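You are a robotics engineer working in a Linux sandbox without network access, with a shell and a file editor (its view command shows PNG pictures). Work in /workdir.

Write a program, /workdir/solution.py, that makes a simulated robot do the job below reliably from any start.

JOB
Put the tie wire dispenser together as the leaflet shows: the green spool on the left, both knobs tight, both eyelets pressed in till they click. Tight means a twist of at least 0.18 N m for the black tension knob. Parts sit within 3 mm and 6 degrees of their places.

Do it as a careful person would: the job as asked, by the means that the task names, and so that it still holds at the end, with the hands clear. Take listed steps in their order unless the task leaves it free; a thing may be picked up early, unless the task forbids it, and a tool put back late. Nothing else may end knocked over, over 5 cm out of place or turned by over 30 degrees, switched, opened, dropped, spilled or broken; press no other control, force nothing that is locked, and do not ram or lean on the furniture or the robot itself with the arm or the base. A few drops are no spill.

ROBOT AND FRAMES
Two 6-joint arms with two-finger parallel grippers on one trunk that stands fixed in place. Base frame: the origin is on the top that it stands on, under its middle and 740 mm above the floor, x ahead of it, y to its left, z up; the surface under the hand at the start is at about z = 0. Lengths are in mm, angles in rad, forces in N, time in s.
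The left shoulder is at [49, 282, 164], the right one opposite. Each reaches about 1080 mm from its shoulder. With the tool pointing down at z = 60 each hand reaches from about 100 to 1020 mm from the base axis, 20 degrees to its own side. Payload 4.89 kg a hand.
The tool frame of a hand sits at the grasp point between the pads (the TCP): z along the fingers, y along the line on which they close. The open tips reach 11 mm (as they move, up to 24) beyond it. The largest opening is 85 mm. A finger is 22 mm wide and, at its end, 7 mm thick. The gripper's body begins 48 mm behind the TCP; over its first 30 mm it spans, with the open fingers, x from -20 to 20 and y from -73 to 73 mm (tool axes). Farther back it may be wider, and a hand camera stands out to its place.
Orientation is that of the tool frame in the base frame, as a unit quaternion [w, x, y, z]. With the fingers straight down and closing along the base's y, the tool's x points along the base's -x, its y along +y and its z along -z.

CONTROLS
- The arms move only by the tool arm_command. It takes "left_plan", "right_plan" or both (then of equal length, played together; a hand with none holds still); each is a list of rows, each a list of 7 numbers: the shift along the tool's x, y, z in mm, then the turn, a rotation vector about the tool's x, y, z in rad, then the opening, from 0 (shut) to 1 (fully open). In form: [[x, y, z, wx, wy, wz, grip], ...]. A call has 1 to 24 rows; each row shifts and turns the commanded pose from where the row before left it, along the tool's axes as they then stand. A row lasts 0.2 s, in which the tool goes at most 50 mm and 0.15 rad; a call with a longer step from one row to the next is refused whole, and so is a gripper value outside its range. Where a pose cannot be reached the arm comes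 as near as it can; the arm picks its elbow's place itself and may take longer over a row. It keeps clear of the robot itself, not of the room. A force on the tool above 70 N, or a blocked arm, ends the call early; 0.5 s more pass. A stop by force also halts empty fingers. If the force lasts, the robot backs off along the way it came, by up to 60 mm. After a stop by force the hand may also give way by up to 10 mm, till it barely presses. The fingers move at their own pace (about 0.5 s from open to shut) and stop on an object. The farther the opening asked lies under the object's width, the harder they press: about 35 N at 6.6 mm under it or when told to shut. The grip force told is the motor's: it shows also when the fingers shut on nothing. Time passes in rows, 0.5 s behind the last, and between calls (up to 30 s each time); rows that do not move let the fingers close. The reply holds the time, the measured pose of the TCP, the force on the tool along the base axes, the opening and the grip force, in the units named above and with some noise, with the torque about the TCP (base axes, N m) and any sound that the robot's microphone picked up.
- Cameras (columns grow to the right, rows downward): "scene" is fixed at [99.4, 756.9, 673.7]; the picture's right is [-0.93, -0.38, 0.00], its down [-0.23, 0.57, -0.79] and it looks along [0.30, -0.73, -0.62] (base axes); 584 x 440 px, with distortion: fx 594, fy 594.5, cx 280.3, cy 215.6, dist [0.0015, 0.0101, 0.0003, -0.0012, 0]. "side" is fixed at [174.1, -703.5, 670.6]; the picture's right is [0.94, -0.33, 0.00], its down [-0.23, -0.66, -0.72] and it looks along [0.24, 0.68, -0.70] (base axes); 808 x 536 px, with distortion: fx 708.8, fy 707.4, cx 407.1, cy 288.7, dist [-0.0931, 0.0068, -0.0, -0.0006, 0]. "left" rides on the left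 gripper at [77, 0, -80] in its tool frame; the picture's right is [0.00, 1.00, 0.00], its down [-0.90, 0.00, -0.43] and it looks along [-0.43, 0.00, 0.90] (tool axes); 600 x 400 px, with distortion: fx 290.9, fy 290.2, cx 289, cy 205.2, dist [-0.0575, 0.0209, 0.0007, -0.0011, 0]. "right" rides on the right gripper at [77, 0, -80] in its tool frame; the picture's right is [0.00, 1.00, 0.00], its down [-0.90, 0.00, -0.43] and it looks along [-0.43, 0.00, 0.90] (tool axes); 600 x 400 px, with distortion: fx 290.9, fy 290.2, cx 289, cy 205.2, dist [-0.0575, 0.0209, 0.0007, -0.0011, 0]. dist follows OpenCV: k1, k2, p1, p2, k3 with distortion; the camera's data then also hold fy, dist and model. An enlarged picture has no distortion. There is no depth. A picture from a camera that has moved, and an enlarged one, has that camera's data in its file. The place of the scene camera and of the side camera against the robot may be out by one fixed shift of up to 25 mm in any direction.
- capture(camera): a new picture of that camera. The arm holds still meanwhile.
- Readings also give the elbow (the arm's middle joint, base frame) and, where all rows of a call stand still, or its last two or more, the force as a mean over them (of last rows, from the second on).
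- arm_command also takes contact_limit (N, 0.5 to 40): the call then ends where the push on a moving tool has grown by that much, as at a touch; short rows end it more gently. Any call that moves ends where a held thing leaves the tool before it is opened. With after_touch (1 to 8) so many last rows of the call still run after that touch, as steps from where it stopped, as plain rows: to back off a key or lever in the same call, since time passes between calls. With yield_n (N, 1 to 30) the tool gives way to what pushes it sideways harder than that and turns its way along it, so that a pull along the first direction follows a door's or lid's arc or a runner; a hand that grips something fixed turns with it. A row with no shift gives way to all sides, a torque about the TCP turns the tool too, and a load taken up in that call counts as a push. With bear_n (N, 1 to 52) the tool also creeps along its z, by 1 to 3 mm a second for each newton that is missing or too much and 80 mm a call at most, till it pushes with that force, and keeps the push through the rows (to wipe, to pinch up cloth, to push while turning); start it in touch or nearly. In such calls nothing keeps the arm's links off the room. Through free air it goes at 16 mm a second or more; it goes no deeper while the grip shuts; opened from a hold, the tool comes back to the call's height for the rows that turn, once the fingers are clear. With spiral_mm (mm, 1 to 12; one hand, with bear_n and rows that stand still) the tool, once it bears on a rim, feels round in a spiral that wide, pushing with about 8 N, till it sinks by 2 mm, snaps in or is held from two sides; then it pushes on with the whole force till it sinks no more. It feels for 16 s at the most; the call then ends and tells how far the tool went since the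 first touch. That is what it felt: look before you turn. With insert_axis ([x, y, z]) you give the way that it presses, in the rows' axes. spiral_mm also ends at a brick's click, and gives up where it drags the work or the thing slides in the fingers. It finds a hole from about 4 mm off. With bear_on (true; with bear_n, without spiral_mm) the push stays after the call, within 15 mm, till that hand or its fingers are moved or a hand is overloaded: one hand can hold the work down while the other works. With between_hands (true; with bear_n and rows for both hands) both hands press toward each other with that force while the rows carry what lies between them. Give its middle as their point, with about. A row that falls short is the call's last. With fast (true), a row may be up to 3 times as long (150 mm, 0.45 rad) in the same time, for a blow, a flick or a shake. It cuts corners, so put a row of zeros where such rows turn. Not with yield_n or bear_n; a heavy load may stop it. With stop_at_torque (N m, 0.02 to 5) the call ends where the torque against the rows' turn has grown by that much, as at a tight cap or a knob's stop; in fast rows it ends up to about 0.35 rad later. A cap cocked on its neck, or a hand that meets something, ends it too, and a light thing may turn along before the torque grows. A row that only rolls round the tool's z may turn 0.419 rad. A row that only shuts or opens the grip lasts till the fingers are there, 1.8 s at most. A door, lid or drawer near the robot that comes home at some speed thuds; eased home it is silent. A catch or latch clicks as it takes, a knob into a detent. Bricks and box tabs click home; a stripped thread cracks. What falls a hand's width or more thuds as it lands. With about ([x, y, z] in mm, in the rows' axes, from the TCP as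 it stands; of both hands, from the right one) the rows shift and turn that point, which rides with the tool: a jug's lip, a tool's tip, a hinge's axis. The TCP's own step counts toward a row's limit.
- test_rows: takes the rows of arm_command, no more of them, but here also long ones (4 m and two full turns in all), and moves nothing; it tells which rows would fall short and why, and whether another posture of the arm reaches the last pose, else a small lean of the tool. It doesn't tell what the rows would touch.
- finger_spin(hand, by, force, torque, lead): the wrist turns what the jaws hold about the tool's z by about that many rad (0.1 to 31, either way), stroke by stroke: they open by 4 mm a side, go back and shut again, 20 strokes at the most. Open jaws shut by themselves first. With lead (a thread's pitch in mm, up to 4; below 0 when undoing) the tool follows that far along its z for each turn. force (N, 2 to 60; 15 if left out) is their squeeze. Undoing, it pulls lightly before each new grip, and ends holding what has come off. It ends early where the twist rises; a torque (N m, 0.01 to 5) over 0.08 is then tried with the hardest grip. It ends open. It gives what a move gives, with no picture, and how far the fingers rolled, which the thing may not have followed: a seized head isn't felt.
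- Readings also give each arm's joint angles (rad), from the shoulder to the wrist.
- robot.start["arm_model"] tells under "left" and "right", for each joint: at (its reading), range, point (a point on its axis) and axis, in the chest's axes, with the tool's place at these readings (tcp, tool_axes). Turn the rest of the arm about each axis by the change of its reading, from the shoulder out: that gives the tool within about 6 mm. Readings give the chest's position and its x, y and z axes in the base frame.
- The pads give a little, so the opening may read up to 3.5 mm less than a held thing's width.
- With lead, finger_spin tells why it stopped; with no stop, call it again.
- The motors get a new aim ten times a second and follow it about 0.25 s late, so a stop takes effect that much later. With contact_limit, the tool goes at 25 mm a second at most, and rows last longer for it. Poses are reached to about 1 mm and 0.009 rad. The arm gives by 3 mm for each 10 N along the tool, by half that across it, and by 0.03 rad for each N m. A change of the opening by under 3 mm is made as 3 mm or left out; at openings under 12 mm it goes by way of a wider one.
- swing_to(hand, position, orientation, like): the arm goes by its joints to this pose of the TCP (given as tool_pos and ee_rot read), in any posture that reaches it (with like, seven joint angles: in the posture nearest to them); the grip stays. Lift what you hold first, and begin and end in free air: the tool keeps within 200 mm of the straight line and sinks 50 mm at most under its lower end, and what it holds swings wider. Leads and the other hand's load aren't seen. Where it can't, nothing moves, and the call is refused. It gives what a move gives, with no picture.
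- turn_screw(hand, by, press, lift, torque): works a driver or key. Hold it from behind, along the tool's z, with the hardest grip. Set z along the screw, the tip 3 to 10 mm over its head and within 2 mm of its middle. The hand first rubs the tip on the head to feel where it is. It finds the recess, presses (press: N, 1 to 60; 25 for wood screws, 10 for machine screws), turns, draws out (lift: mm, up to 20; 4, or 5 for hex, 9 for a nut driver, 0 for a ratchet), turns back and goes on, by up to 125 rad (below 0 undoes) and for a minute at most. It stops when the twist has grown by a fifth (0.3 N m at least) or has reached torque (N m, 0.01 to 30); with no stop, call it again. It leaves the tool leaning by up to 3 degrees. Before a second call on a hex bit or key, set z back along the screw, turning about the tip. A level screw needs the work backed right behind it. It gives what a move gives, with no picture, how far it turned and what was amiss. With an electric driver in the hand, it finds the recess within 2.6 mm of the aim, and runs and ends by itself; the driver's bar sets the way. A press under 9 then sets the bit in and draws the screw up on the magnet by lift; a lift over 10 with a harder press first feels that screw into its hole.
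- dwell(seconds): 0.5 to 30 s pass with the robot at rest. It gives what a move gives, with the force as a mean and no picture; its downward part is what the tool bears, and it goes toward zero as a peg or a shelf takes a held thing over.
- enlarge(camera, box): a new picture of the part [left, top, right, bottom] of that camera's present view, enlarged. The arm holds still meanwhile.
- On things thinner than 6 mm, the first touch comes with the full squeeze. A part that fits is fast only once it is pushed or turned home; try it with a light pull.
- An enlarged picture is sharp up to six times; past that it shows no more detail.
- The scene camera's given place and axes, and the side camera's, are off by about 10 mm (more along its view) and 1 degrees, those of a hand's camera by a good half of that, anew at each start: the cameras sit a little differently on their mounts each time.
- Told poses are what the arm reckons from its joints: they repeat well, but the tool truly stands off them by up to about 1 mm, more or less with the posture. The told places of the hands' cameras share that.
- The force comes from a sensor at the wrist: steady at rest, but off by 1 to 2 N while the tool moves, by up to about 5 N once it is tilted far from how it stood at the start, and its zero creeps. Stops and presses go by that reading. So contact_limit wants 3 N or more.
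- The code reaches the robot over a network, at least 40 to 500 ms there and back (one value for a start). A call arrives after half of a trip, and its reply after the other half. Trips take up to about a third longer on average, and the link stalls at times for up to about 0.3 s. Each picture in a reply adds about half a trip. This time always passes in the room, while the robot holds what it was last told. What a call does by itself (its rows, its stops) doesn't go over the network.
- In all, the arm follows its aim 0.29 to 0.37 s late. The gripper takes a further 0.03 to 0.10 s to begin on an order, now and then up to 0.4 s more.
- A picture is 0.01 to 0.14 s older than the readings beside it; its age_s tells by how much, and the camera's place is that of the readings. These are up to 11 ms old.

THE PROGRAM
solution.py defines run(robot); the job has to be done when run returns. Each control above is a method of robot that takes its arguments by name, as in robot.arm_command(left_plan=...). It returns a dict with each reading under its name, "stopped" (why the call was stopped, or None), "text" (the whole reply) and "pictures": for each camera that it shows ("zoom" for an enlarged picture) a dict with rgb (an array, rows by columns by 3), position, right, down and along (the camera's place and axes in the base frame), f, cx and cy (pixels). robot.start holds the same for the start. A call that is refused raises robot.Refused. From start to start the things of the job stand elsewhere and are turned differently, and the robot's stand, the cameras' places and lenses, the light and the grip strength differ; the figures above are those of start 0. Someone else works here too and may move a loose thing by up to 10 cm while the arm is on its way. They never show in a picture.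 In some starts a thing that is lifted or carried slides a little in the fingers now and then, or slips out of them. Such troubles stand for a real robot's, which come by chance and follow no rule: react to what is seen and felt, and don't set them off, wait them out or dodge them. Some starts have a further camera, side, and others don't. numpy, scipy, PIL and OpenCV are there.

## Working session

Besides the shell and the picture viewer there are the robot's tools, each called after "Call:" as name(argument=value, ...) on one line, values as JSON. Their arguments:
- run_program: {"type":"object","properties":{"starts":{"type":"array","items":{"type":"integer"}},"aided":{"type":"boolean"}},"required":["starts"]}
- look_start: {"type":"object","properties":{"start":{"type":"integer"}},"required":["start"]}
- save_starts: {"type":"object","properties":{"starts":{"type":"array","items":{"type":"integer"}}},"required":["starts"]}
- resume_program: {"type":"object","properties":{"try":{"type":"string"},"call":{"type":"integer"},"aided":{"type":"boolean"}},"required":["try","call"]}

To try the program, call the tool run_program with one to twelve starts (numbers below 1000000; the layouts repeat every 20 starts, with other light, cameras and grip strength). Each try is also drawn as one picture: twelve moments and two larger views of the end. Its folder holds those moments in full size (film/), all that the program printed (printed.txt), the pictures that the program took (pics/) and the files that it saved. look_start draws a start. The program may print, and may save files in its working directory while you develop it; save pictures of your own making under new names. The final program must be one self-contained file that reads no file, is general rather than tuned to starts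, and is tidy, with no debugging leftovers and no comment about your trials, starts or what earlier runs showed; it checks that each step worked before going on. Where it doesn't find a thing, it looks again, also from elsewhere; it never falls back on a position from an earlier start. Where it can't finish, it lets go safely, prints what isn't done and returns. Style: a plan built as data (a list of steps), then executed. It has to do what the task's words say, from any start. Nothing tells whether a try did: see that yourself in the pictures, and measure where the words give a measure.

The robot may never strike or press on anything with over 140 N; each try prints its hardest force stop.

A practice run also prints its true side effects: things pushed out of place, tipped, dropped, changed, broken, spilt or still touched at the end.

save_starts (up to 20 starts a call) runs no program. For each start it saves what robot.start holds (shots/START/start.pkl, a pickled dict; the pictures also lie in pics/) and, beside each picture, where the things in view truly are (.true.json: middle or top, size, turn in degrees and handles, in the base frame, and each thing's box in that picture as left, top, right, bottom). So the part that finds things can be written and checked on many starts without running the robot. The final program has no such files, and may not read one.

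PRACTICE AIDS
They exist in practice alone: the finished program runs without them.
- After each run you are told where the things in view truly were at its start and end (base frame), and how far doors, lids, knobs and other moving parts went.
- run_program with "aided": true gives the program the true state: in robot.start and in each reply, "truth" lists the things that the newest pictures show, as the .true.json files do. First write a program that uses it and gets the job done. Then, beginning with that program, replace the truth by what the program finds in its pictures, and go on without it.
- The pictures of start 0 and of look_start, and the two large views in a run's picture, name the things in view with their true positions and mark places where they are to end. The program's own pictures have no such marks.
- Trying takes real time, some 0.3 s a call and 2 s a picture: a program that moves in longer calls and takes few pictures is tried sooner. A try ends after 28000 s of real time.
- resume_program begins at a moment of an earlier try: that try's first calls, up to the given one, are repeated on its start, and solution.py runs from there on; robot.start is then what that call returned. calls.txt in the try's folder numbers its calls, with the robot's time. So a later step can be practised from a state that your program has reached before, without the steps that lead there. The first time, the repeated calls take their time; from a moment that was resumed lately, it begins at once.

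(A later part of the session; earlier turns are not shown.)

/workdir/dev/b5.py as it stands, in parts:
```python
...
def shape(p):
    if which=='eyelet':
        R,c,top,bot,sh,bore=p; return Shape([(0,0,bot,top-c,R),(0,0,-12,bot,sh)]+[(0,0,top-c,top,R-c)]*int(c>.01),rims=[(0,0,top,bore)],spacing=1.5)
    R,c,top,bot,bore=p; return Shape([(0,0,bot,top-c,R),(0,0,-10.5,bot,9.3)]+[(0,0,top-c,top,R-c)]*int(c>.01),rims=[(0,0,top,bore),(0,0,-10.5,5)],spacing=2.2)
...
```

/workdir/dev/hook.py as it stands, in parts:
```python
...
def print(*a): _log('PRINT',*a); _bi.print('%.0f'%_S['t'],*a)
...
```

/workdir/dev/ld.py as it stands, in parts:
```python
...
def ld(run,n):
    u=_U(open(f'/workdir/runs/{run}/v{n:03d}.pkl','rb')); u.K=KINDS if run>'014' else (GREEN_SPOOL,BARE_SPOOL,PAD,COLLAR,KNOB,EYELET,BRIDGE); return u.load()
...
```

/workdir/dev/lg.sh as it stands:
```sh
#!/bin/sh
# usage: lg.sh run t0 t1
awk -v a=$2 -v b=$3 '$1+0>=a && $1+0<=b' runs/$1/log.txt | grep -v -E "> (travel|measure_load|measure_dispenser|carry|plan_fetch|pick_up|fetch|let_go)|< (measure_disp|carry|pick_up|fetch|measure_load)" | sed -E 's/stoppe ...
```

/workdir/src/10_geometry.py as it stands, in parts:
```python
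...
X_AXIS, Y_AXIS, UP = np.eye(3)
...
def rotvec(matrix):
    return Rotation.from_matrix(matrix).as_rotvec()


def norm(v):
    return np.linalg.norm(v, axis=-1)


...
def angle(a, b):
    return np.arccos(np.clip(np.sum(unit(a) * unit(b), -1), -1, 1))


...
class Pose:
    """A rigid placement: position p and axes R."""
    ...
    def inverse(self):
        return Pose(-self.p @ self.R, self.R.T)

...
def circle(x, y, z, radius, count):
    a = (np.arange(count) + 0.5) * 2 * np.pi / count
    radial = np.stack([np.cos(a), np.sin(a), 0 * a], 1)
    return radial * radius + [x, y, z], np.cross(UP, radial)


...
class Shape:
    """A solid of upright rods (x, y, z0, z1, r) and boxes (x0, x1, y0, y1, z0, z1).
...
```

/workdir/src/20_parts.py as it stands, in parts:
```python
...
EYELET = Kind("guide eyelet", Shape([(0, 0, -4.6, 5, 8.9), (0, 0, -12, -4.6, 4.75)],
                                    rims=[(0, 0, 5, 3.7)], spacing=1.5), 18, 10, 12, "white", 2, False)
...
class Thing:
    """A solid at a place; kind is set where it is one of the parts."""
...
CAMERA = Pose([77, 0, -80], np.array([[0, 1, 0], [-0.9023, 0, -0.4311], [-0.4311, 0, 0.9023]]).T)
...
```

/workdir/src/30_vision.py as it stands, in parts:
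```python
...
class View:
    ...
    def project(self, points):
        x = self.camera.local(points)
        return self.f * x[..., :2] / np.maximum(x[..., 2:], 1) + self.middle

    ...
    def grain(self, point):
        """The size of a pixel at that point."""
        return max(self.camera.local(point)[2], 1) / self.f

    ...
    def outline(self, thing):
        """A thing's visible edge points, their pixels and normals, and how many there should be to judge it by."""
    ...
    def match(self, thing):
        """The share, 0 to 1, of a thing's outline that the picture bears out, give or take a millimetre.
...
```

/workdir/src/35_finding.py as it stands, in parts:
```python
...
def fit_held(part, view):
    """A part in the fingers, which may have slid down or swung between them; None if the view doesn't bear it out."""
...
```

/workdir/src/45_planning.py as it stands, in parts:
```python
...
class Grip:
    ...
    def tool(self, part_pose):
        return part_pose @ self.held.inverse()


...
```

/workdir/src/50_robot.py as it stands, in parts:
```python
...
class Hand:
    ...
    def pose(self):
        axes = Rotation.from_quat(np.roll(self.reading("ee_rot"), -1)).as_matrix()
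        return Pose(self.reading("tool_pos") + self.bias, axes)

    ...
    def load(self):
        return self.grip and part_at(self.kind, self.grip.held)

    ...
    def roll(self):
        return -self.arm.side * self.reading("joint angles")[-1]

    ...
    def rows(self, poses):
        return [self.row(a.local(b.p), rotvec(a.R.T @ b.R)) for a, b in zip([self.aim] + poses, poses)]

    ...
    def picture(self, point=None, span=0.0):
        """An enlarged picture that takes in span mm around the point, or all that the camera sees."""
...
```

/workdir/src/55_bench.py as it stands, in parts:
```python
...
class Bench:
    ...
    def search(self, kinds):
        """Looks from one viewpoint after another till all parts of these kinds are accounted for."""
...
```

```bash
cd /workdir && python - <<'EOF'
exec(open('/workdir/dev/ld.py').read())
import os
for s in sorted(map(int,os.listdir('shots'))):
    d=pickle.load(open(f'shots/{s}/start.pkl','rb')); out=[]
    for h in ('left','right'):
        R=Rotation.from_quat(np.roll(d[h+'_ee_rot'],-1)).as_matrix(); T=Pose(d[h+'_tool_pos'],R); p=d['pictures'][h]
        C=Pose(p['position'],np.array([p['right'],p['down'],p['along']]).T); rel=T.inverse()@C
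        out.append('%s %s %s'%(h[0],rel.p,np.degrees(rotvec(CAMERA.R.T@rel.R)).round(1)))
    print(s,*out, d['pictures']['left']['rgb'].shape)
EOF
```

```text
0 l [ 77.76   0.4  -79.74] [-0.1 -0.   0.1] r [ 77.2    0.05 -80.  ] [-0.1 -0.   0.1] (400, 600, 3)
1 l [ 75.8   0.1 -79.9] [0.  0.1 0. ] r [ 76.8   0.3 -80.2] [0. 0. 0.] (400, 600, 3)
2 l [ 77.24   0.7  -79.75] [ 0.1 -0.1  0. ] r [ 77.3  -0.1 -79.8] [-0. -0.  0.] (400, 600, 3)
3 l [ 77.   -1.  -79.7] [0.1 0.  0. ] r [ 76.7   0.1 -80.1] [0. 0. 0.] (400, 600, 3)
4 l [ 76.    -0.56 -79.7 ] [0.1 0.  0.1] r [ 76.6   0.2 -80.2] [0.1 0.  0. ] (400, 600, 3)
5 l [ 77.68  -0.21 -79.81] [ 0.  -0.  -0.2] r [ 76.96  -0.2  -80.05] [-0.1 -0.  -0.1] (400, 600, 3)
6 l [ 77.5  -0.1 -79.7] [-0.1  0.1  0. ] r [ 77.   -0.3 -80. ] [-0.1  0.1  0.1] (400, 600, 3)
7 l [ 77.6    0.24 -79.7 ] [ 0.  0. -0.] r [ 77.2  -1.  -80.1] [0.1 0.1 0. ] (400, 600, 3)
8 l [ 76.84   1.04 -79.96] [-0.   0.1  0. ] r [ 77.04  -0.15 -80.25] [-0.   0.1  0. ] (400, 600, 3)
9 l [ 74.25   0.6  -75.35] [ 0.1 -0.2  0. ] r [ 77.    0.4 -80.5] [ 0.1 -0.1  0. ] (400, 600, 3)
10 l [ 77.64   0.6  -79.66] [0. 0. 0.] r [ 77.3  -0.4 -79.9] [-0.  0. -0.] (400, 600, 3)
11 l [ 78.1  -0.6 -79.5] [ 0.  -0.1 -0. ] r [ 76.8  -0.4 -80.1] [ 0.  -0.1 -0. ] (400, 600, 3)
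12 l [ 77.76  -0.44 -79.54] [-0.  0.  0.] r [ 76.9   -0.45 -79.9 ] [0.  0.  0.1] (400, 600, 3)
13 l [ 76.94  -1.05 -79.75] [ 0.  -0.1  0. ] r [ 76.36  -0.15 -80.15] [ 0. -0.  0.] (400, 600, 3)
14 l [ 76.4   -0.51 -80.1 ] [ 0.1  0.1 -0.1] r [ 76.8   0.1 -79.8] [ 0.1  0.  -0.1] (400, 600, 3)
15 l [ 76.6  -0.6 -79.7] [ 0.1 -0.  -0.1] r [ 76.26   0.2  -79.85] [ 0.  -0.  -0.1] (400, 600, 3)
16 l [ 77.6  -0.6 -79.7] [ 0.1  0.  -0. ] r [ 76.5  -0.2 -80.3] [ 0.1  0.  -0. ] (400, 600, 3)
17 l [ 76.7   1.  -79.7] [-0.  -0.  -0.1] r [ 77.1   -0.02 -80.4 ] [-0.   0.  -0.1] (400, 600, 3)
18 l [ 76.     0.35 -79.7 ] [ 0.  -0.1  0.1] r [ 76.8    0.51 -80.3 ] [ 0.  -0.1  0.1] (400, 600, 3)
19 l [ 77.8   -0.06 -79.6 ] [-0.   0.1  0. ] r [ 76.9   -0.21 -80.3 ] [-0.  -0.   0.1] (400, 600, 3)
```

```bash
cd /workdir && cat > dev/c1.py <<'EOF'
exec(open('/workdir/dev/ld.py').read())
for run in sys.argv[1:]:
    last={}; rows={'L':[],'R':[]}
    for l in open(f'runs/{run}/log.txt'):
        m=re.match(r'\s*[\d.]+\s+c\d+ ([LR]) \d+\s+(?:\{.*?\} )?\[(.*?)\]',l)
        if m: last[m[1]]=np.array(m[2].split(),float); continue
        m=re.match(r'\s*([\d.]+)\s+#(\d+) (refit|fit_held)',l)
        if m:
            v=ld(run,int(m[2]))[1][1]; h=min(last,key=lambda h:norm(last[h]-v.tool.p)); d=v.tool.p-last[h]
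            if norm(d)<9: rows[h].append([float(m[1]),*d,*(d@v.tool.R),*v.tool.p,np.degrees(np.arctan2(v.tool.R[1,1],v.tool.R[0,1]))])
    for h,r in rows.items():
        if r:
            r=np.array(r); print(run,h,len(r),'base mean',r[:,1:4].mean(0),'sd',r[:,1:4].std(0),'| tool mean',r[:,4:7].mean(0),'sd',r[:,4:7].std(0))
            if run.endswith('start7') and h=='R': print(r[::2].round(1))
EOF
python dev/c1.py 017_start9 017_start7 017_start3 016_start1 017_start14 017_start10
```

```text
017_start9 L 16 base mean [ 2.1   0.34 -4.96] sd [0.88 0.66 0.18] | tool mean [-2.6   0.61  4.79] sd [0.34 0.31 0.21]
017_start7 L 32 base mean [-0.89  0.61 -0.41] sd [0.18 0.19 0.16] | tool mean [0.86 0.05 0.36] sd [0.55 0.37 0.32]
017_start7 R 42 base mean [-0.23 -0.31  0.07] sd [0.16 0.15 0.15] | tool mean [ 0.19 -0.13 -0.04] sd [0.3  0.22 0.19]
[[ 292.4   -0.2   -0.2    0.3    0.2   -0.1   -0.3  248.3 -169.5  104.9  120. ]
 [ 334.4   -0.4   -0.5   -0.2    0.6   -0.2    0.4  276.6 -126.8   58.6  120.1]
 [ 362.1   -0.4   -0.4   -0.    -0.6    0.3    0.   376.1   69.7  154.1  -71.8]
 [ 377.2   -0.3   -0.3   -0.1   -0.2   -0.4    0.1  400.1   78.3  190.4   13.3]
 [ 493.6   -0.1   -0.4    0.4    0.2   -0.3   -0.4  307.8 -207.9  104.5  113.1]
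 [ 507.    -0.1   -0.4   -0.1   -0.2    0.3    0.1  376.4  -25.6  153.9  -71.4]
 [ 523.7   -0.1   -0.1    0.3   -0.1   -0.1   -0.3  400.8  -18.4  185.5   11.1]
 [ 642.4    0.1    0.2    0.2    0.1   -0.2   -0.   302.2 -160.6  261.4  -80.2]
 [ 702.2   -0.4   -0.1    0.     0.4    0.3   -0.   309.5 -124.3  100.   139.8]
 [ 744.2   -0.2   -0.1    0.1    0.2    0.    -0.2  274.  -206.6  306.8   90.5]
 [ 764.6   -0.    -0.4    0.3    0.4    0.    -0.3  241.8    5.1  164.8  179.6]
 [ 782.3   -0.1   -0.3    0.2    0.1   -0.3   -0.2  373.5 -289.5  108.8   84.2]
 [ 793.3   -0.4   -0.2    0.2    0.4    0.1   -0.2  344.2   92.5  136.1  138.4]
 [ 819.8   -0.5   -0.2    0.2    0.4   -0.3   -0.2  354.6 -351.1  106.4   79.9]
 [ 831.1   -0.2   -0.4    0.2    0.4   -0.1   -0.2  346.2   92.2  134.9  138.1]
 [ 838.4   -0.3   -0.3    0.1    0.4    0.    -0.1  345.2   92.7  136.6  138.5]
 [ 855.2   -0.    -0.2    0.     0.2   -0.1   -0.   332.3   77.7  167.5  138. ]
 [ 891.    -0.7   -0.3    0.2    0.6   -0.1    0.5  331.2 -184.8   52.1  104.7]
 [ 915.4   -0.2   -0.4    0.     0.3   -0.4   -0.   313.1 -189.9   62.6  102.4]
 [ 939.5   -0.3   -0.3    0.1    0.4   -0.1   -0.1  347.3   -7.8  136.   123.4]
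 [ 946.    -0.3   -0.3    0.1    0.4   -0.1   -0.1  332.3  -18.5  166.9  123.4]]
017_start3 L 24 base mean [-0.23 -0.87 -0.44] sd [0.15 0.16 0.11] | tool mean [-0.22 -0.85  0.41] sd [0.31 0.15 0.11]
017_start3 R 28 base mean [ 0.41 -0.05  0.06] sd [0.13 0.2  0.16] | tool mean [-0.03 -0.16 -0.05] sd [0.31 0.32 0.16]
016_start1 L 29 base mean [ 0.76  0.21 -0.31] sd [0.18 0.16 0.15] | tool mean [-0.59  0.49  0.23] sd [0.23 0.27 0.17]
016_start1 R 28 base mean [0.07 0.36 0.09] sd [0.16 0.29 0.19] | tool mean [-0.07 -0.   -0.1 ] sd [0.33 0.35 0.19]
017_start14 L 30 base mean [ 0.6  -0.42 -0.34] sd [0.23 0.22 0.17] | tool mean [-0.55  0.13  0.37] sd [0.4  0.34 0.22]
017_start14 R 32 base mean [0.14 0.23 0.02] sd [0.14 0.16 0.19] | tool mean [-0.1   0.13 -0.02] sd [0.25 0.19 0.18]
017_start10 L 31 base mean [-0.7   0.72 -0.39] sd [0.13 0.19 0.11] | tool mean [0.68 0.26 0.65] sd [0.34 0.27 0.32]
017_start10 R 28 base mean [-0.18 -0.28  0.04] sd [0.17 0.19 0.16] | tool mean [ 0.15  0.02 -0.03] sd [0.31 0.24 0.17]
```

Call:
save_starts(starts=[100,101,102,103,104,105,106,107,108,109,110,111,112,113,114,115,116,117,118,119])

```text
shots/100: start.pkl, pics/000_scene.true.json, pics/000_right.true.json, pics/000_left.true.json, pics/000_side.true.json
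shots/101: start.pkl, pics/000_scene.true.json, pics/000_right.true.json, pics/000_left.true.json, pics/000_side.true.json
shots/102: start.pkl, pics/000_scene.true.json, pics/000_right.true.json, pics/000_left.true.json, pics/000_side.true.json
shots/103: start.pkl, pics/000_scene.true.json, pics/000_right.true.json, pics/000_left.true.json, pics/000_side.true.json
shots/104: start.pkl, pics/000_scene.true.json, pics/000_right.true.json, pics/000_left.true.json, pics/000_side.true.json
shots/105: start.pkl, pics/000_scene.true.json, pics/000_right.true.json, pics/000_left.true.json, pics/000_side.true.json
shots/106: start.pkl, pics/000_scene.true.json, pics/000_right.true.json, pics/000_left.true.json, pics/000_side.true.json
shots/107: start.pkl, pics/000_scene.true.json, pics/000_right.true.json, pics/000_left.true.json, pics/000_side.true.json
shots/108: start.pkl, pics/000_scene.true.json, pics/000_right.true.json, pics/000_left.true.json, pics/000_side.true.json
shots/109: start.pkl, pics/000_scene.true.json, pics/000_right.true.json, pics/000_left.true.json, pics/000_side.true.json
shots/110: start.pkl, pics/000_scene.true.json, pics/000_right.true.json, pics/000_left.true.json, pics/000_side.true.json
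shots/111: start.pkl, pics/000_scene.true.json, pics/000_right.true.json, pics/000_left.true.json, pics/000_side.true.json
shots/112: start.pkl, pics/000_scene.true.json, pics/000_right.true.json, pics/000_left.true.json, pics/000_side.true.json
shots/113: start.pkl, pics/000_scene.true.json, pics/000_right.true.json, pics/000_left.true.json, pics/000_side.true.json
shots/114: start.pkl, pics/000_scene.true.json, pics/000_right.true.json, pics/000_left.true.json, pics/000_side.true.json
shots/115: start.pkl, pics/000_scene.true.json, pics/000_right.true.json, pics/000_left.true.json, pics/000_side.true.json
shots/116: start.pkl, pics/000_scene.true.json, pics/000_right.true.json, pics/000_left.true.json, pics/000_side.true.json
shots/117: start.pkl, pics/000_scene.true.json, pics/000_right.true.json, pics/000_left.true.json, pics/000_side.true.json
shots/118: start.pkl, pics/000_scene.true.json, pics/000_right.true.json, pics/000_left.true.json, pics/000_side.true.json
shots/119: start.pkl, pics/000_scene.true.json, pics/000_right.true.json, pics/000_left.true.json, pics/000_side.true.json
```

Call:
save_starts(starts=[120,121,122,123,124,125,126,127,128,129,130,131,132,133,134,135,136,137,138,139])

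```text
shots/120: start.pkl, pics/000_scene.true.json, pics/000_right.true.json, pics/000_left.true.json, pics/000_side.true.json
shots/121: start.pkl, pics/000_scene.true.json, pics/000_right.true.json, pics/000_left.true.json, pics/000_side.true.json
shots/122: start.pkl, pics/000_scene.true.json, pics/000_right.true.json, pics/000_left.true.json, pics/000_side.true.json
shots/123: start.pkl, pics/000_scene.true.json, pics/000_right.true.json, pics/000_left.true.json, pics/000_side.true.json
shots/124: start.pkl, pics/000_scene.true.json, pics/000_right.true.json, pics/000_left.true.json, pics/000_side.true.json
shots/125: start.pkl, pics/000_scene.true.json, pics/000_right.true.json, pics/000_left.true.json, pics/000_side.true.json
shots/126: start.pkl, pics/000_scene.true.json, pics/000_right.true.json, pics/000_left.true.json, pics/000_side.true.json
shots/127: start.pkl, pics/000_scene.true.json, pics/000_right.true.json, pics/000_left.true.json, pics/000_side.true.json
shots/128: start.pkl, pics/000_scene.true.json, pics/000_right.true.json, pics/000_left.true.json, pics/000_side.true.json
shots/129: start.pkl, pics/000_scene.true.json, pics/000_right.true.json, pics/000_left.true.json, pics/000_side.true.json
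shots/130: start.pkl, pics/000_scene.true.json, pics/000_right.true.json, pics/000_left.true.json, pics/000_side.true.json
shots/131: start.pkl, pics/000_scene.true.json, pics/000_right.true.json, pics/000_left.true.json, pics/000_side.true.json
shots/132: start.pkl, pics/000_scene.true.json, pics/000_right.true.json, pics/000_left.true.json, pics/000_side.true.json
shots/133: start.pkl, pics/000_scene.true.json, pics/000_right.true.json, pics/000_left.true.json, pics/000_side.true.json
shots/134: start.pkl, pics/000_scene.true.json, pics/000_right.true.json, pics/000_left.true.json, pics/000_side.true.json
shots/135: start.pkl, pics/000_scene.true.json, pics/000_right.true.json, pics/000_left.true.json, pics/000_side.true.json
shots/136: start.pkl, pics/000_scene.true.json, pics/000_right.true.json, pics/000_left.true.json, pics/000_side.true.json
shots/137: start.pkl, pics/000_scene.true.json, pics/000_right.true.json, pics/000_left.true.json, pics/000_side.true.json
shots/138: start.pkl, pics/000_scene.true.json, pics/000_right.true.json, pics/000_left.true.json, pics/000_side.true.json
shots/139: start.pkl, pics/000_scene.true.json, pics/000_right.true.json, pics/000_left.true.json, pics/000_side.true.json
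```

```bash
cd /workdir && python - <<'EOF'
exec(open('/workdir/dev/ld.py').read())
import os
A=[];F=[];P=[]
for s in sorted(map(int,os.listdir('shots'))):
    d=pickle.load(open(f'shots/{s}/start.pkl','rb'))
    for h in ('left','right'):
        R=Rotation.from_quat(np.roll(d[h+'_ee_rot'],-1)).as_matrix(); T=Pose(d[h+'_tool_pos'],R); p=d['pictures'][h]
        C=Pose(p['position'],np.array([p['right'],p['down'],p['along']]).T); rel=T.inverse()@C
        e=rel.p-CAMERA.p; a=np.degrees(rotvec(CAMERA.R.T@rel.R)); A.append([*e,*a]); F.append([p['f'],*p['rgb'].shape[:2],p['cx'],p['cy']]); P.append(T.p*[1,1 if h=='left' else -1,1])
        if norm(e)>1.5 or norm(a)>0.3: print(s,h,e,e@CAMERA.R,a,p['f'],T.p)
A=np.array(A); print(np.abs(A).max(0),A.std(0)); F=np.array(F); print(F.min(0),F.max(0)); print(np.min(P,0),np.max(P,0))
print(sorted({tuple(pickle.load(open(f'shots/{s}/start.pkl','rb'))['chest position']) for s in os.listdir('shots')})[::6])
EOF
```

```text
9 left [-2.75  0.6   4.65] [0.6  0.48 5.38] [ 0.15 -0.15  0.04] 290.9 [623.1 330.9 314.4]
106 right [-3.5 -0.1  6.2] [-0.1   0.49  7.1 ] [ 0.04  0.01 -0.04] 290.9 [ 537.9 -159.1  340.2]
133 left [-0.9 -0.5  2.2] [-0.5  -0.14  2.37] [-0.01  0.01 -0.04] 290.9 [582.8 209.3 280.8]
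[3.5  1.1  6.2  0.15 0.15 0.21] [0.64 0.51 0.76 0.06 0.05 0.06]
[290.9 400.  600.  289.  205.2] [290.9 400.  600.  289.  205.2]
[270.8  69.4 257.2] [681.5 793.3 380.1]
[(-0.2, -0.2, 163.9), (-0.1, -0.1, 164.1), (-0.1, 0.1, 164.0), (0.0, -0.0, 164.0), (0.1, -0.1, 164.0), (0.1, 0.1, 164.3)]
```

```bash
cd /workdir && sh dev/lg.sh 017_start7 283 312 170 | grep -E "#|pick|touch|PRINT| w [0-9]\.| w [123][0-9]"; echo; sh dev/lg.sh 017_start7 628 712 200 | grep -E "#|pick|touch|PRINT|>"; echo;  sh dev/lg.sh 017_start7 778 840 200 | grep -E "#|pick|touch|PRINT|placing"
```

```text
 283.7 #055 recognise <tension knob [247.5 -166.6 12.2]> -> <tension knob [250.3 -168.6 21.2]> m 0.88 err [0.3 1.4 -3.3] tilt 0/0 0.4s
 288.2 #056 recognise <tension knob [250.3 -168.6 21.2]> -> <tension knob [249.4 -169.9 24. ]> m 0.84 0.86 err [-0.6 0.1 -0.5] tilt 0/0 0.8s
 288.2 < plan_fetch <pick right <top tau 0 held [0. 0. 19.4] z[0. 0. -1.]> open 50 <goal [401. 78.1 111.1]> cost 0.0>
 292.4 #057 refit <tension knob [249.1 -169.8 24.7]> -> <tension knob [249.3 -169.9 24.7]> m 0.84 err [-0.7 0.1 0.2] tilt 0/0 0.0s
 296.8 c230 R 1 [249.5 -169.7 44.5] F [-0.2 -0.4 0.8] w 21.2 g 0.0 j6 -0.04 
 299.4 PRINT left knob started: the fingers missed the tension knob
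 305.4 #058 recognise <tension knob [249.1 -169.8 24.7]> -> None 0.3s
 309.8 #059 recognise <tension knob [249.1 -169.8 24.7]> -> None 0.8s
 309.8 PRINT left knob started: the tension knob isn't where it was seen

 630.8 #081 refit <guide bridge [279.9 -438.6 19.5] z[-0.529 -0.838 0.132]> -> <guide bridge [279.8 -439. 19.5] z[-0.529 -0.838 0.132]> m 0.71 err [2. -2.1 0.3] tilt 82/82 0.1s
 637.1 > pass_bridge right
 642.4 #082 fit_held <guide bridge [299.8 -149.7 249.8] z[-0.121 0.694 0.71 ]> -> <guide bridge [304.8 -145.7 247.5] z[-0.119 0.696 0.708]> m 0.77 err [1.7 1.9 -1.2] tilt 45/45 1.9s
 642.4 > grasp left <guide bridge [304.5 -145.9 247.4] z[-0.12 0.696 0.707]> <top tau 0 held [-45. 0. 20.] z[0. 0. -1.]> 40
 649.9 #083 refit <guide bridge [304.5 -145.9 247.4] z[-0.12 0.696 0.707]> -> <guide bridge [302.7 -142. 245.9] z[-0.12 0.696 0.707]> m 0.38 err [-0.2 5.6 -2.8] tilt 45/45 0.1s
 649.9 PRINT guide bridge: the guide bridge has been moved
 649.9 > recover
 657.0 > set_down right <goal [273.4 -129.7 77.4]>
 657.0 > hover right <goal [273.4 -129.7 77.4]>
 665.9 < hover <placing [273.4 -129.7 77.4] drop 0>
 665.9 #084 fit_held <guide bridge [273.5 -129.7 93.5] z[0.454 -0.542 0.707]> -> <guide bridge [273.4 -129.6 93.5] z[0.455 -0.539 0.709]> m 0.75 err [-0.9 -2.2 -1.2] tilt 45/45 2.5s
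 673.1 > place <seat guide bridge +0>
 673.1 > inspect right <guide bridge [273.6 -129.6 69.9] z[0.456 -0.541 0.707]>
 676.1 #085 recognise <guide bridge [277.6 -129.7 65. ] z[0.077 0.116 0.99 ]> -> <guide bridge [295.3 -144.4 15.4] z[0.023 -0.014 -1. ]> m 0.83 err [0.7 -0.1 -2.6] tilt 178/180 0.9s
 680.6 #086 recognise <guide bridge [276. -108.1 65. ] z[0.093 0.104 0.99 ]> -> <guide bridge [294.7 -144.9 15.4] z[0.021 -0.018 -1. ]> m 0.82 0.81 err [0.2 -0.4 -2.6] tilt 178/180 2.3s
 680.6 < inspect <guide bridge [294.7 -144.9 15.4] z[0.021 -0.018 -1. ]>
 680.6 PRINT guide bridge: there is no room to grip the guide bridge
 680.6 > recover
 686.8 > place <seat guide bridge +0>
 686.8 > inspect right <guide bridge [294.7 -144.9 15.4] z[0.021 -0.018 -1. ]>
 688.3 #087 recognise <guide bridge [275.4 -108.9 65. ] z[0.094 0.104 0.99 ]> -> <guide bridge [294.7 -145.4 15.4] z[0.02 -0.018 -1. ]> m 0.83 err [0.2 -0.9 -2.6] tilt 178/180 0.8s
 692.5 #088 recognise <guide bridge [307.3 -125.7 65. ] z[0.094 0.104 0.99 ]> -> <guide bridge [293.4 -144. 17.4] z[0.002 -0.004 -1. ]> m 0.73 0.75 err [-0.7 0.1 -0.6] tilt 180/180 2.2s
 692.5 < inspect <guide bridge [293.6 -143.6 18.4] z[0.002 -0.004 -1. ]>
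 692.5 < plan_fetch <pick right <bottom tau 0 held [25. -0. 21.5]> open 40 OTHER cost 6.8>
 692.5 > grasp right <guide bridge [293.6 -143.6 18.4] z[0.002 -0.004 -1. ]> <bottom tau 0 held [25. -0. 21.5]> 40 <guide bridge [293.6 -143.6 18.4] z[0.002 -0.004 -1. ]>
 702.2 #089 refit <guide bridge [293.6 -143.6 18.4] z[0.002 -0.004 -1. ]> -> <guide bridge [293.6 -143. 18.3] z[0.002 -0.004 -1. ]> m 0.67 err [-0.4 1.1 0.3] tilt 180/180 0.1s
 708.4 > pass_bridge right

 779.5 #098 recognise <guide eyelet [374.3 -289.9 28.4]> -> <guide eyelet [374.3 -289.8 27. ]> m 0.92 0.88 err [-0.7 0.2 -0.5] tilt 0/0 0.8s
 779.5 < plan_fetch <pick right <top tau 0 held [0. 0. 20.6] z[0. 0. -1.]> open 36 <goal [332. 78.2 92.6]> cost 0.1>
 782.3 #099 refit <guide eyelet [373.3 -289.7 28.3]> -> <guide eyelet [373.9 -289.7 28.3]> m 0.93 err [-1.1 0.3 0.8] tilt 0/0 0.0s
 793.3 < hover <placing [332. 78.2 92.6] drop 0>
 793.3 #100 fit_held <guide eyelet [344.5 92.5 115.4] z[-0.002 -0.001 1. ]> -> <guide eyelet [343.5 92.1 115. ] z[0.065 0.074 0.995]> m 0.73 err [-1.8 -1.2 0.5] tilt 6/0 0.1s
 793.3 #101 refit <guide bridge [332.3 30. 83.5]> -> <guide bridge [331.5 30.4 83.5]> m 0.63 err [-0.5 0.4 -0.5] tilt 0/0 0.1s
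 797.0 c513 R 3 {'CL': 5.5} [331.3 77.3 121.4] F [0. 0.7 0.8] w 18.0 g 37.0 j6 -0.01 STOP3 touch
 798.3 PRINT left eyelet set in: there is no room to put the guide eyelet down so held
 805.8 < hover <placing [353.1 -349.8 26. ] drop 0>
 805.8 #102 fit_held <guide eyelet [354.2 -349.8 42.1] z[0.001 0.001 1. ]> -> <guide eyelet [354.1 -350. 41.6] z[-0.061 0.093 0.994]> m 0.72 err [-0.7 0.7 0.2] tilt 6/6 0.1s
 807.9 c520 R 6 {'CL': 5} [354.3 -350.3 47.9] F [0.7 -0.4 1.6] w 18.0 g 36.9 j6 0.77 STOP6 touch
 811.9 #103 recognise <guide eyelet [354.1 -350.1 26.8]> -> <guide eyelet [354.6 -350.7 25.8]> m 0.93 err [-0.4 0.3 -0.7] tilt 0/0 0.3s
 816.3 #104 recognise <guide eyelet [354.6 -350.7 25.8]> -> <guide eyelet [354.6 -350.7 25.8]> m 0.93 0.92 err [-0.5 0.3 -0.7] tilt 0/0 0.9s
 816.3 < plan_fetch <pick right <top tau 0 held [0. 0. 20.6] z[0. 0. -1.]> open 36 <goal [332. 78.2 92.6]> cost 0.1>
 819.8 #105 refit <guide eyelet [354.4 -350.8 26.2]> -> <guide eyelet [354.2 -350.4 26.2]> m 0.92 err [-0.9 0.6 -0.3] tilt 0/0 0.0s
 831.1 < hover <placing [332. 78.2 92.6] drop 0>
 831.1 #106 fit_held <guide eyelet [346.1 92.3 114.2] z[-0.002 0.005 1. ]> -> <guide eyelet [345.7 92.1 113.8] z[-0.01 -0.002 1. ]> m 0.76 err [-1.2 -0.9 0.3] tilt 1/1 0.1s
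 831.1 #107 refit <guide bridge [332.3 30. 83.5]> -> <guide bridge [331.7 30.1 83.5]> m 0.63 err [-0.3 0.1 -0.5] tilt 0/0 0.1s
 834.7 c542 R 3 {'CL': 5.5} [332.3 78.4 119.8] F [0.9 -0.5 1.3] w 18.0 g 36.7 j6 -0.01 STOP3 touch
 838.4 < hover <placing [332. 78.2 92.6] drop 0>
 838.4 #108 fit_held <guide eyelet [344.8 92.4 115.6] z[-0.003 -0. 1. ]> -> <guide eyelet [344.5 92.1 115.8] z[0.065 0.076 0.995]> m 0.75 err [-1.8 -1.2 0.3] tilt 6/1 0.1s
 838.4 #109 refit <guide bridge [332.3 30. 83.5]> -> <guide bridge [331.6 30.5 83.5]> m 0.61 err [-0.4 0.5 -0.5] tilt 0/0 0.1s
```

```bash
cd /workdir && sh dev/lg.sh 017_start10 236 266 200 | grep -E "#|pick|touch|PRINT"; echo; sh dev/lg.sh 017_start14 192 290 200 | grep -E "#|pick|touch|PRINT|NoWay"; echo;  sh dev/lg.sh 017_start14 682 730 200 | grep -E "#|pick|touch|PRINT|placing"
```

```text
 238.8 c154 L 17 {'CL': 8} [414.7 71.3 155.5] F [1.7 -1.9 -2.4] Tz 0.100 w 53.7 g 18.6 j6 -0.03 STOP6 touch
 251.4 #039 refit <green spool [402. 78.5 64.4]> -> <green spool [401.8 78.6 67. ]> m 0.94 err [-0.3 -0.4 3. ] tilt 0/0 0.0s
 251.4 PRINT green spool on the left: the green spool doesn't seem to sit right
 255.8 #040 recognise <green spool [402. 78.5 87.7]> -> <green spool [402.4 78.3 66.5]> m 0.87 err [0.4 -0.7 2.5] tilt 0/0 0.3s
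 259.1 #041 recognise <green spool [402.4 78.3 66.5]> -> <green spool [401.9 79. 64.8] z[-0.009 0.001 1. ]> m 0.87 0.80 err [-0.2 -0. 0.8] tilt 1/0 1.1s
 263.0 #042 recognise <bare spool [493.9 211.8 44. ]> -> <bare spool [494. 209.3 40.5]> m 0.84 err [-1. 0.3 1.5] tilt 0/0 0.4s

 194.4 #041 refit <bare spool [401.7 -19.4 63.8]> -> <bare spool [401.4 -19.1 64.9]> m 0.87 err [-0.7 -1.1 0.9] tilt 0/0 0.1s
 197.6 #042 recognise <thrust collar [202. 334.1 10.8]> -> <thrust collar [200. 334.9 6.9]> m 0.95 err [0. -1.1 0.9] tilt 0/0 0.2s
 202.9 #043 recognise <thrust collar [200. 334.9 6.9]> -> <thrust collar [199.7 335.2 5.5]> m 0.94 0.91 err [-0.3 -0.8 -0.5] tilt 0/0 0.5s
 202.9 PRINT left thrust collar: there is no room to grip the thrust collar
 214.0 #044 recognise <thrust collar [308.5 171.7 21.5]> -> <thrust collar [306.8 171.4 19.2]> m 0.94 err [-0.2 -0.6 -0.8] tilt 0/0 0.3s
 217.6 #045 recognise <thrust collar [306.8 171.4 19.2]> -> <thrust collar [306.8 171.4 19.2]> m 0.94 0.94 err [-0.2 -0.6 -0.8] tilt 0/0 0.8s
 217.6 < plan_fetch <pick left <top tau 0 held [0. 0. 19.3] z[0. 0. -1.]> open 44 <goal [401.7 77.9 94.8]> cost 0.0>
 224.2 #046 refit <thrust collar [306.9 171.1 19.9]> -> <thrust collar [306.4 171.2 19.9]> m 0.96 err [-0.6 -0.8 -0.1] tilt 0/0 0.0s
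 233.2 #047 fit_held <thrust collar [422.4 67. 130.8] z[-0.002 0. 1. ]> -> <thrust collar [422.1 67.6 130.3] z[0. -0.001 1. ]> m 0.89 err [-0.9 -0.4 -0.7] tilt 0/0 0.1s
 233.2 #048 refit <thing [374. 28.4 13.8]> -> <thing [374.7 29.1 13.8]> m 0.77 0.2s
 237.9 c183 L 6 {'CL': 5.5} [401.4 77.4 114.9] F [-0.9 0. 0.6] w 25.6 g 31.6 j6 0.05 STOP6 touch
 240.7 #049 refit <thrust collar [401.7 77.2 94.8]> -> <thrust collar [401.5 77. 95.2]> m 0.96 err [-0.5 -1. 0.2] tilt 0/0 0.0s
 243.7 #050 recognise <thrust collar [199.5 334.9 5.9]> -> <thrust collar [200.3 334.6 6.5]> m 0.97 err [0.3 -1.4 0.5] tilt 0/0 0.2s
 249.9 #051 recognise <thrust collar [200.3 334.6 6.5]> -> <thrust collar [200.2 334.7 5.7]> m 0.96 0.92 err [0.2 -1.3 -0.3] tilt 0/0 0.6s
 249.9 PRINT right thrust collar: there is no room to grip the thrust collar
 261.9 #052 recognise <thrust collar [200.3 334.6 5.9]> -> <thrust collar [200. 335.1 5.3]> m 0.93 err [-0. -0.9 -0.7] tilt 0/0 0.2s
 265.3 #053 recognise <thrust collar [200. 335.1 5.3]> -> <thrust collar [200.1 335. 5.4]> m 0.93 0.93 err [0.1 -1. -0.6] tilt 0/0 0.6s
 265.3 < plan_fetch <pick left <top tau -30 held [8.5 0. 20.3] z[-0.5 0. -0.866]> open 40 <goal [402. -18.1 94.8]> cost 3.1>
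 269.0 #054 refit <thrust collar [200.5 335. 5.9]> -> <thrust collar [200.7 334.9 5.9]> m 0.89 err [0.7 -1.1 -0.1] tilt 0/0 0.0s
 285.2 #055 fit_held <thrust collar [419.8 -32.7 131. ] z[0.005 -0.004 1. ]> -> <thrust collar [419.7 -32.8 130.9] z[-0.001 0.002 1. ]> m 0.85 err [-1.3 0.2 -0.1] tilt 0/0 0.1s
 285.2 #056 refit <thing [374.7 29.1 13.8]> -> <thing [373.1 28.9 13.8]> m 0.66 0.1s
 289.6 c216 L 6 {'CL': 5.5} [399.1 -16.2 124.2] F [-0.4 -1.3 -0.6] Tz 0.080 w 25.2 g 37.6 j6 -0.06 STOP6 touch

 685.0 #092 refit <guide eyelet [326. -291.1 26.2]> -> <guide eyelet [325.8 -291.6 26.2]> m 0.94 err [-0.2 0.4 -0.3] tilt 0/0 0.0s
 696.2 < hover <placing [332.7 77.7 92.8] drop 0>
 696.2 #093 fit_held <guide eyelet [344.8 92. 115.1] z[-0.003 0.003 1. ]> -> <guide eyelet [344.1 91.2 114.7] z[0.061 0.076 0.995]> m 0.78 err [-1.1 -0.1 0.2] tilt 6/0 0.1s
 696.2 #094 refit <guide bridge [333.1 30.3 83.8]> -> <guide bridge [332.8 30.8 83.7]> m 0.60 err [-0.2 0.8 -0.3] tilt 0/0 0.1s
 699.7 c449 R 3 {'CL': 5.5} [332.3 77.7 120.6] F [0.1 0.1 1.2] w 17.3 g 38.0 j6 -0.01 STOP3 touch
 701.1 PRINT left eyelet set in: there is no room to put the guide eyelet down so held
 707.2 < hover <placing [275.1 -150.4 26. ] drop 0>
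 707.2 #095 fit_held <guide eyelet [274.9 -150.7 42.4] z[-0.006 -0.001 1. ]> -> <guide eyelet [275.1 -150.6 42.1] z[-0.095 -0.059 0.994]> m 0.79 err [-0.5 0.6 -0.4] tilt 6/5 0.1s
 709.3 c456 R 6 {'CL': 5} [274.5 -150.7 47.1] F [-0.2 0. 1.2] w 17.3 g 37.4 j6 -0.08 STOP6 touch
 713.4 #096 recognise <guide eyelet [274.4 -150.5 25.9]> -> <guide eyelet [274.5 -150.5 26. ]> m 0.95 err [-0.5 0.5 -0.5] tilt 0/0 0.4s
 717.9 #097 recognise <guide eyelet [274.5 -150.5 26. ]> -> <guide eyelet [274.9 -150.5 25.1]> m 0.94 0.94 err [-0.1 0.5 -1.4] tilt 0/0 0.9s
 717.9 < plan_fetch <pick right <top tau 0 held [0. 0. 20.6] z[0. 0. -1.]> open 36 <goal [332.7 77.7 92.8]> cost 0.1>
 723.2 #098 refit <guide eyelet [275.1 -150.9 26.2]> -> <guide eyelet [274.5 -150.7 26.2]> m 0.94 err [-0.5 0.3 -0.3] tilt 0/0 0.0s
```

```bash
cd /workdir && python - <<'EOF'
import cv2,numpy as np
ims=[cv2.resize(cv2.imread(f'runs/{d}/v{n:03d}.jpg'),(600,400)) for d,n in (('017_start7',100),('017_start7',106),('017_start7',82),('017_start7',83))]
cv2.imwrite('v/m.jpg',np.vstack([np.hstack(ims[:2]),np.hstack(ims[2:])]),[1,88])
EOF
cat dev/p3.py; cat dev/b4.py
```

```text
src=open('dev/p1.py').read()
src=src.replace("if r is None: print('      NO ROUTE',tag)","""if r is None:
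        print('      NO ROUTE',tag); sp=b.space(h); o=b.other(h)
        print(h.name,h.pose.p,h.pose.z,h.arm.joints(h.pose,.1),'other',o.pose.p,o.pose.z,o.arm.joints(o.pose,.1))
        print('slack',sp.slack(h.pose,30,None,.1),sp.slack(goal,30,None,.1),[round(sp.slack(p,30,None,.1)) for p in sp.swing(h.pose,goal)])""")
exec(src)
# usage: b4.py regex runs...   re-runs saved vision calls
exec(open('dev/ld.py').read())
pat=sys.argv[1]
for run in sys.argv[2:]:
    for l in open(f'runs/{run}/log.txt'):
        m=re.search(r'#(\d+) '+pat,l)
        if not m: continue
        name,a,k,r,T=ld(run,int(m[1])); views=a[1] if isinstance(a[1],list) else [a[1]]
        t0=time.time(); n=globals()[name](*a,**k)
        d=lambda x:'None' if x is None else 'e%.1f m%.2f t%d'%(norm(err(x,T)),mean_match(x,views),np.degrees(angle(x.pose.z,UP)))
        kind=(a[0][0] if isinstance(a[0],list) else a[0]).kind
        if (r is None)!=(n is None) or r is not None and (norm(r.pose.p-n.pose.p)>1 or mean_match(n,views)<.72): print(run[:3],run[9:],m[1],kind and kind.name,d(r),'=>',d(n),'%.1fs'%(time.time()-t0))
```

View /workdir/v/m.jpg

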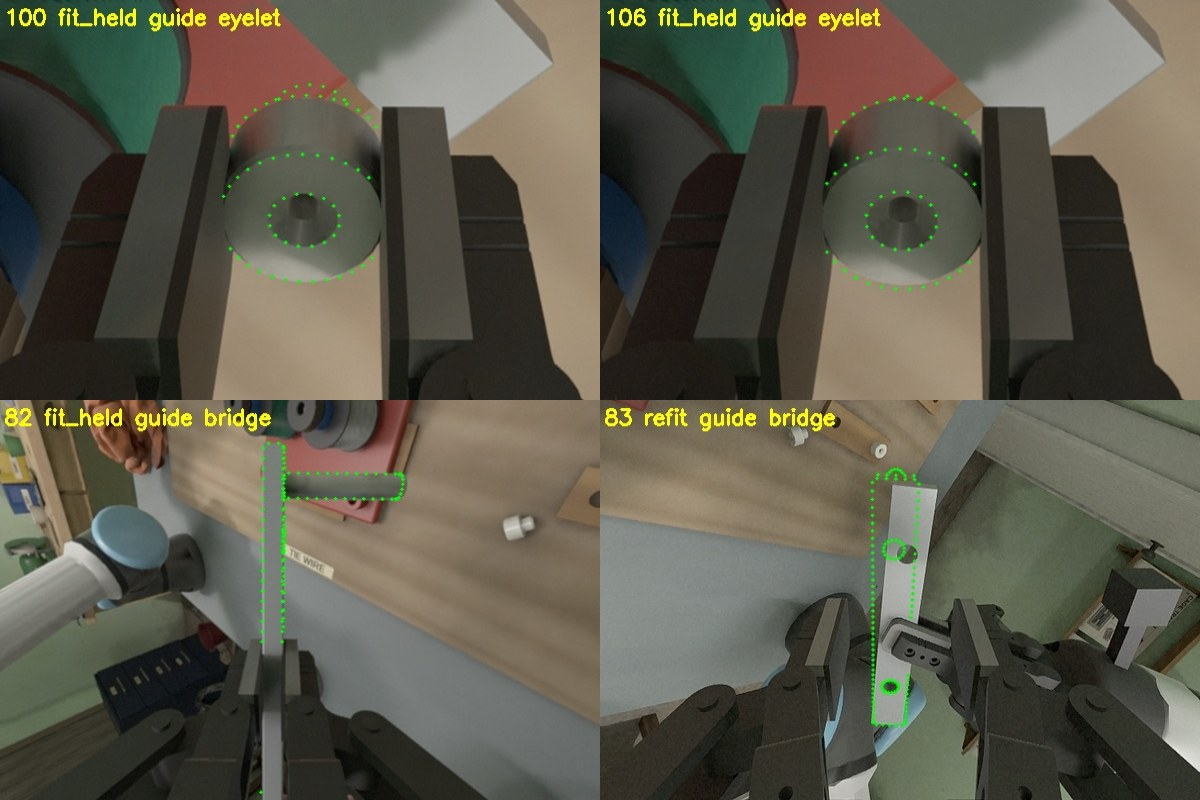

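```bash
cd /workdir && python - <<'EOF'
exec(open('/workdir/dev/ld.py').read())
ims=[]
for run,n in (('017_start7',106),('017_start14',93),('017_start7',105),('017_start14',97)):
    name,a,k,r,T=ld(run,n); v=a[1][-1] if isinstance(a[1],list) else a[1]
    c=v.project(r.pose.p); h=13/v.grain(r.pose.p); im=(255*(v.picture['rgb'][...,::-1]/255.)**.6).astype(np.uint8)
    s=225/h; M=np.array([[s,0,225-s*c[0]],[0,s,225-s*c[1]]]); im=cv2.warpAffine(im,M,(450,450),flags=cv2.INTER_CUBIC)
    for u in v.outline(r)[1]: cv2.circle(im,tuple(((M@[*u,1])*16).astype(int)),16,(0,255,0),-1,cv2.LINE_AA,4)
    ims.append(im); print(v.picture['rgb'].shape,v.grain(r.pose.p))
cv2.imwrite('v/m.jpg',np.vstack([np.hstack(ims[:2]),np.hstack(ims[2:])]),[1,90])
EOF
```

```text
(396, 600, 3) 0.10838420232316595
(396, 600, 3) 0.10917814288957202
(396, 600, 3) 0.12413428173596307
(396, 600, 3) 0.16408437964814057
```

View /workdir/v/m.jpg

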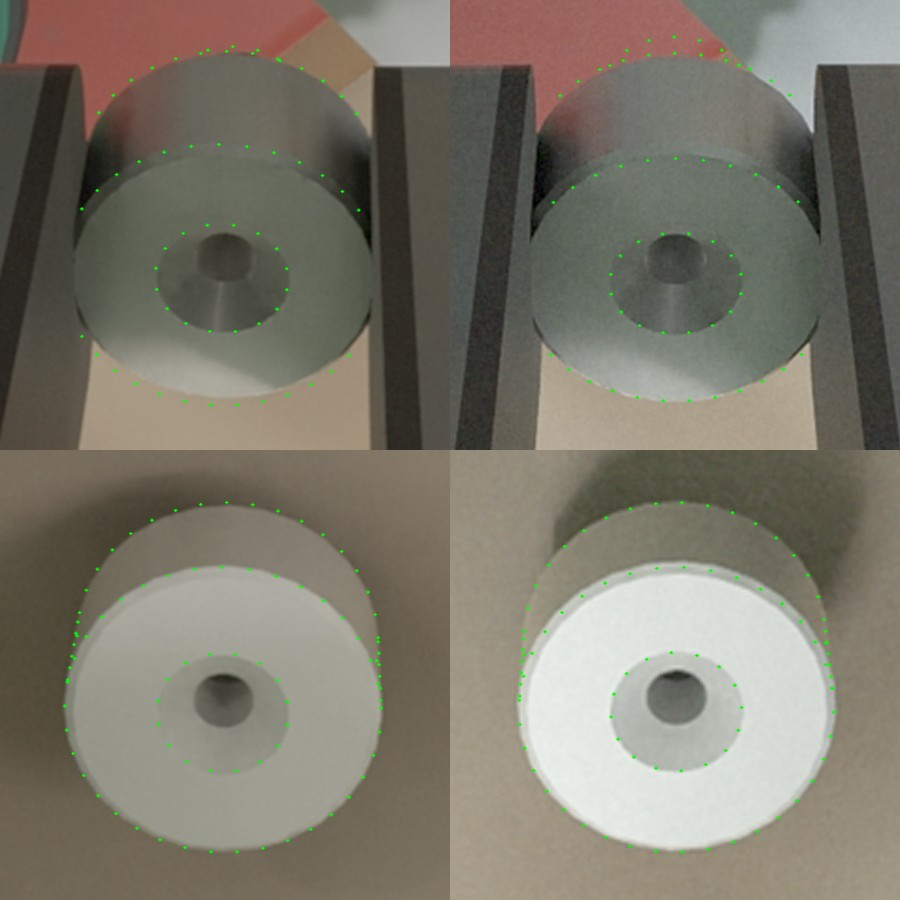

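```bash
cd /workdir && cat > dev/h1.py <<'EOF'
exec(open('/workdir/dev/ld.py').read())
def cases(pat,runs=None):
    for run in sorted(os.listdir('runs')):
        if run<'015' or not os.path.exists(f'runs/{run}/log.txt'): continue
        for l in open(f'runs/{run}/log.txt'):
            m=re.search(r'#(\d+) '+pat,l)
            if m: yield run,int(m[1]),l
import os
def ttilt(t,T):
    L=[x for x in T if t.kind.name.split()[-1] in x['name'] and 'centre' in x]
    return min(L,key=lambda x:norm(t.middle-x['centre'])).get('tilt') if L else None
EOF
cat > /tmp/b.py <<'EOF'
exec(open('/workdir/dev/h1.py').read())
C=[(run,n,ld(run,n)) for run,n,l in cases('fit_held <guide eyelet')]
print(len(C))
def model(r,z0,z1,rt,rb,sp=1.5): return Shape([(0,0,z0,z1,r),(0,0,-12,z0,4.75)],rims=[(0,0,5,rt),(0,0,5,rb)],spacing=sp)
for nm,S in (('old',EYELET.shape),('a',model(9,-4.5,4.5,8.5,3.75)),('b',model(9,-5,4.5,8.5,3.75)),('c',model(9,-4.5,4.4,8.4,3.75)),('d',model(8.95,-4.6,4.5,8.45,3.8))):
    out=[]
    for run,n,(name,a,k,r,T) in C:
        p=Thing(S,a[0].pose,EYELET); v=a[1]; s=fit_held(p,v)
        if s is None: out.append((np.nan,)*5); continue
        d=s.pose.p-p.pose.p
        out.append((v.match(s),np.degrees(angle(s.pose.z,UP)),ttilt(r,T) or 0,*(d@v.tool.R)[[0,2]]))
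    out=np.array(out); print(nm,'m %.2f min %.2f'%(np.nanmean(out[:,0]),np.nanmin(out[:,0])),'dx,dz',np.nanmean(out[:,3:],0),np.nanstd(out[:,3:],0),' '.join('%.0f/%.0f'%tuple(o[1:3]) for o in out))
EOF
python /tmp/b.py
```

```text
67
old m 0.81 min 0.72 dx,dz [0.25 0.17] [0.44 0.32] 1/0 93/91 1/1 1/0 1/0 0/0 1/0 1/0 0/0 1/0 0/0 1/1 1/0 1/0 0/0 1/0 1/1 5/1 0/0 0/0 2/0 0/0 0/0 0/0 0/0 1/0 2/0 0/0 0/0 0/0 0/0 0/0 0/0 1/0 5/0 5/0 2/0 5/0 1/0 0/0 1/0 0/1 0/1 0/1 0/0 1/0 0/0 1/0 0/1 0/1 1/0 0/1 0/1 6/0 6/5 0/0 1/0 0/0 1/0 1/0 6/0 6/6 1/1 6/1 5/2 1/0 0/0
a m 0.89 min 0.80 dx,dz [0.11 0.15] [0.41 0.32] 0/0 88/91 0/1 0/0 1/0 0/0 0/0 0/0 0/0 0/0 0/0 0/1 0/0 0/0 0/0 0/0 0/1 0/1 1/0 0/0 1/0 0/0 0/0 0/0 0/0 0/0 1/0 0/0 0/0 0/0 0/0 0/0 0/0 0/0 0/0 0/0 0/0 0/0 0/0 0/0 0/0 1/1 0/1 1/1 0/0 0/0 0/0 1/0 1/1 0/1 0/0 1/1 1/1 0/0 5/5 0/0 0/0 0/0 0/0 0/0 0/0 5/6 1/1 1/1 0/2 0/0 1/0
b m 0.86 min 0.76 dx,dz [0.09 0.14] [0.4  0.32] 0/0 94/91 0/1 0/0 1/0 0/0 0/0 0/0 0/0 0/0 0/0 1/1 0/0 0/0 1/0 0/0 0/1 0/1 1/0 0/0 1/0 0/0 0/0 0/0 0/0 1/0 1/0 0/0 0/0 1/0 0/0 0/0 0/0 0/0 0/0 0/0 0/0 0/0 0/0 1/0 1/0 1/1 0/1 1/1 1/0 0/0 0/0 1/0 1/1 0/1 0/0 1/1 1/1 0/0 5/5 0/0 0/0 0/0 0/0 0/0 0/0 5/6 1/1 1/1 0/2 0/0 1/0
c m 0.89 min 0.79 dx,dz [0.09 0.11] [0.41 0.32] 0/0 88/91 0/1 0/0 1/0 0/0 0/0 0/0 0/0 0/0 0/0 0/1 1/0 0/0 0/0 0/0 0/1 0/1 0/0 0/0 0/0 0/0 0/0 0/0 0/0 0/0 1/0 1/0 0/0 0/0 0/0 1/0 0/0 0/0 0/0 1/0 0/0 1/0 1/0 1/0 1/0 1/1 0/1 1/1 0/0 0/0 0/0 0/0 1/1 0/1 1/0 1/1 0/1 0/0 6/5 0/0 0/0 0/0 0/0 0/0 0/0 5/6 1/1 1/1 1/2 0/0 0/0
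d m 0.89 min 0.81 dx,dz [0.11 0.13] [0.4  0.32] 0/0 93/91 0/1 0/0 1/0 0/0 0/0 0/0 0/0 0/0 0/0 0/1 0/0 0/0 0/0 0/0 0/1 0/1 1/0 0/0 0/0 0/0 0/0 0/0 0/0 0/0 1/0 0/0 0/0 0/0 0/0 1/0 0/0 0/0 0/0 1/0 0/0 1/0 0/0 1/0 1/0 1/1 0/1 1/1 0/0 0/0 0/0 0/0 1/1 0/1 1/0 1/1 1/1 0/0 6/5 0/0 0/0 0/0 0/0 0/0 0/0 5/6 1/1 1/1 1/2 0/0 0/0
```

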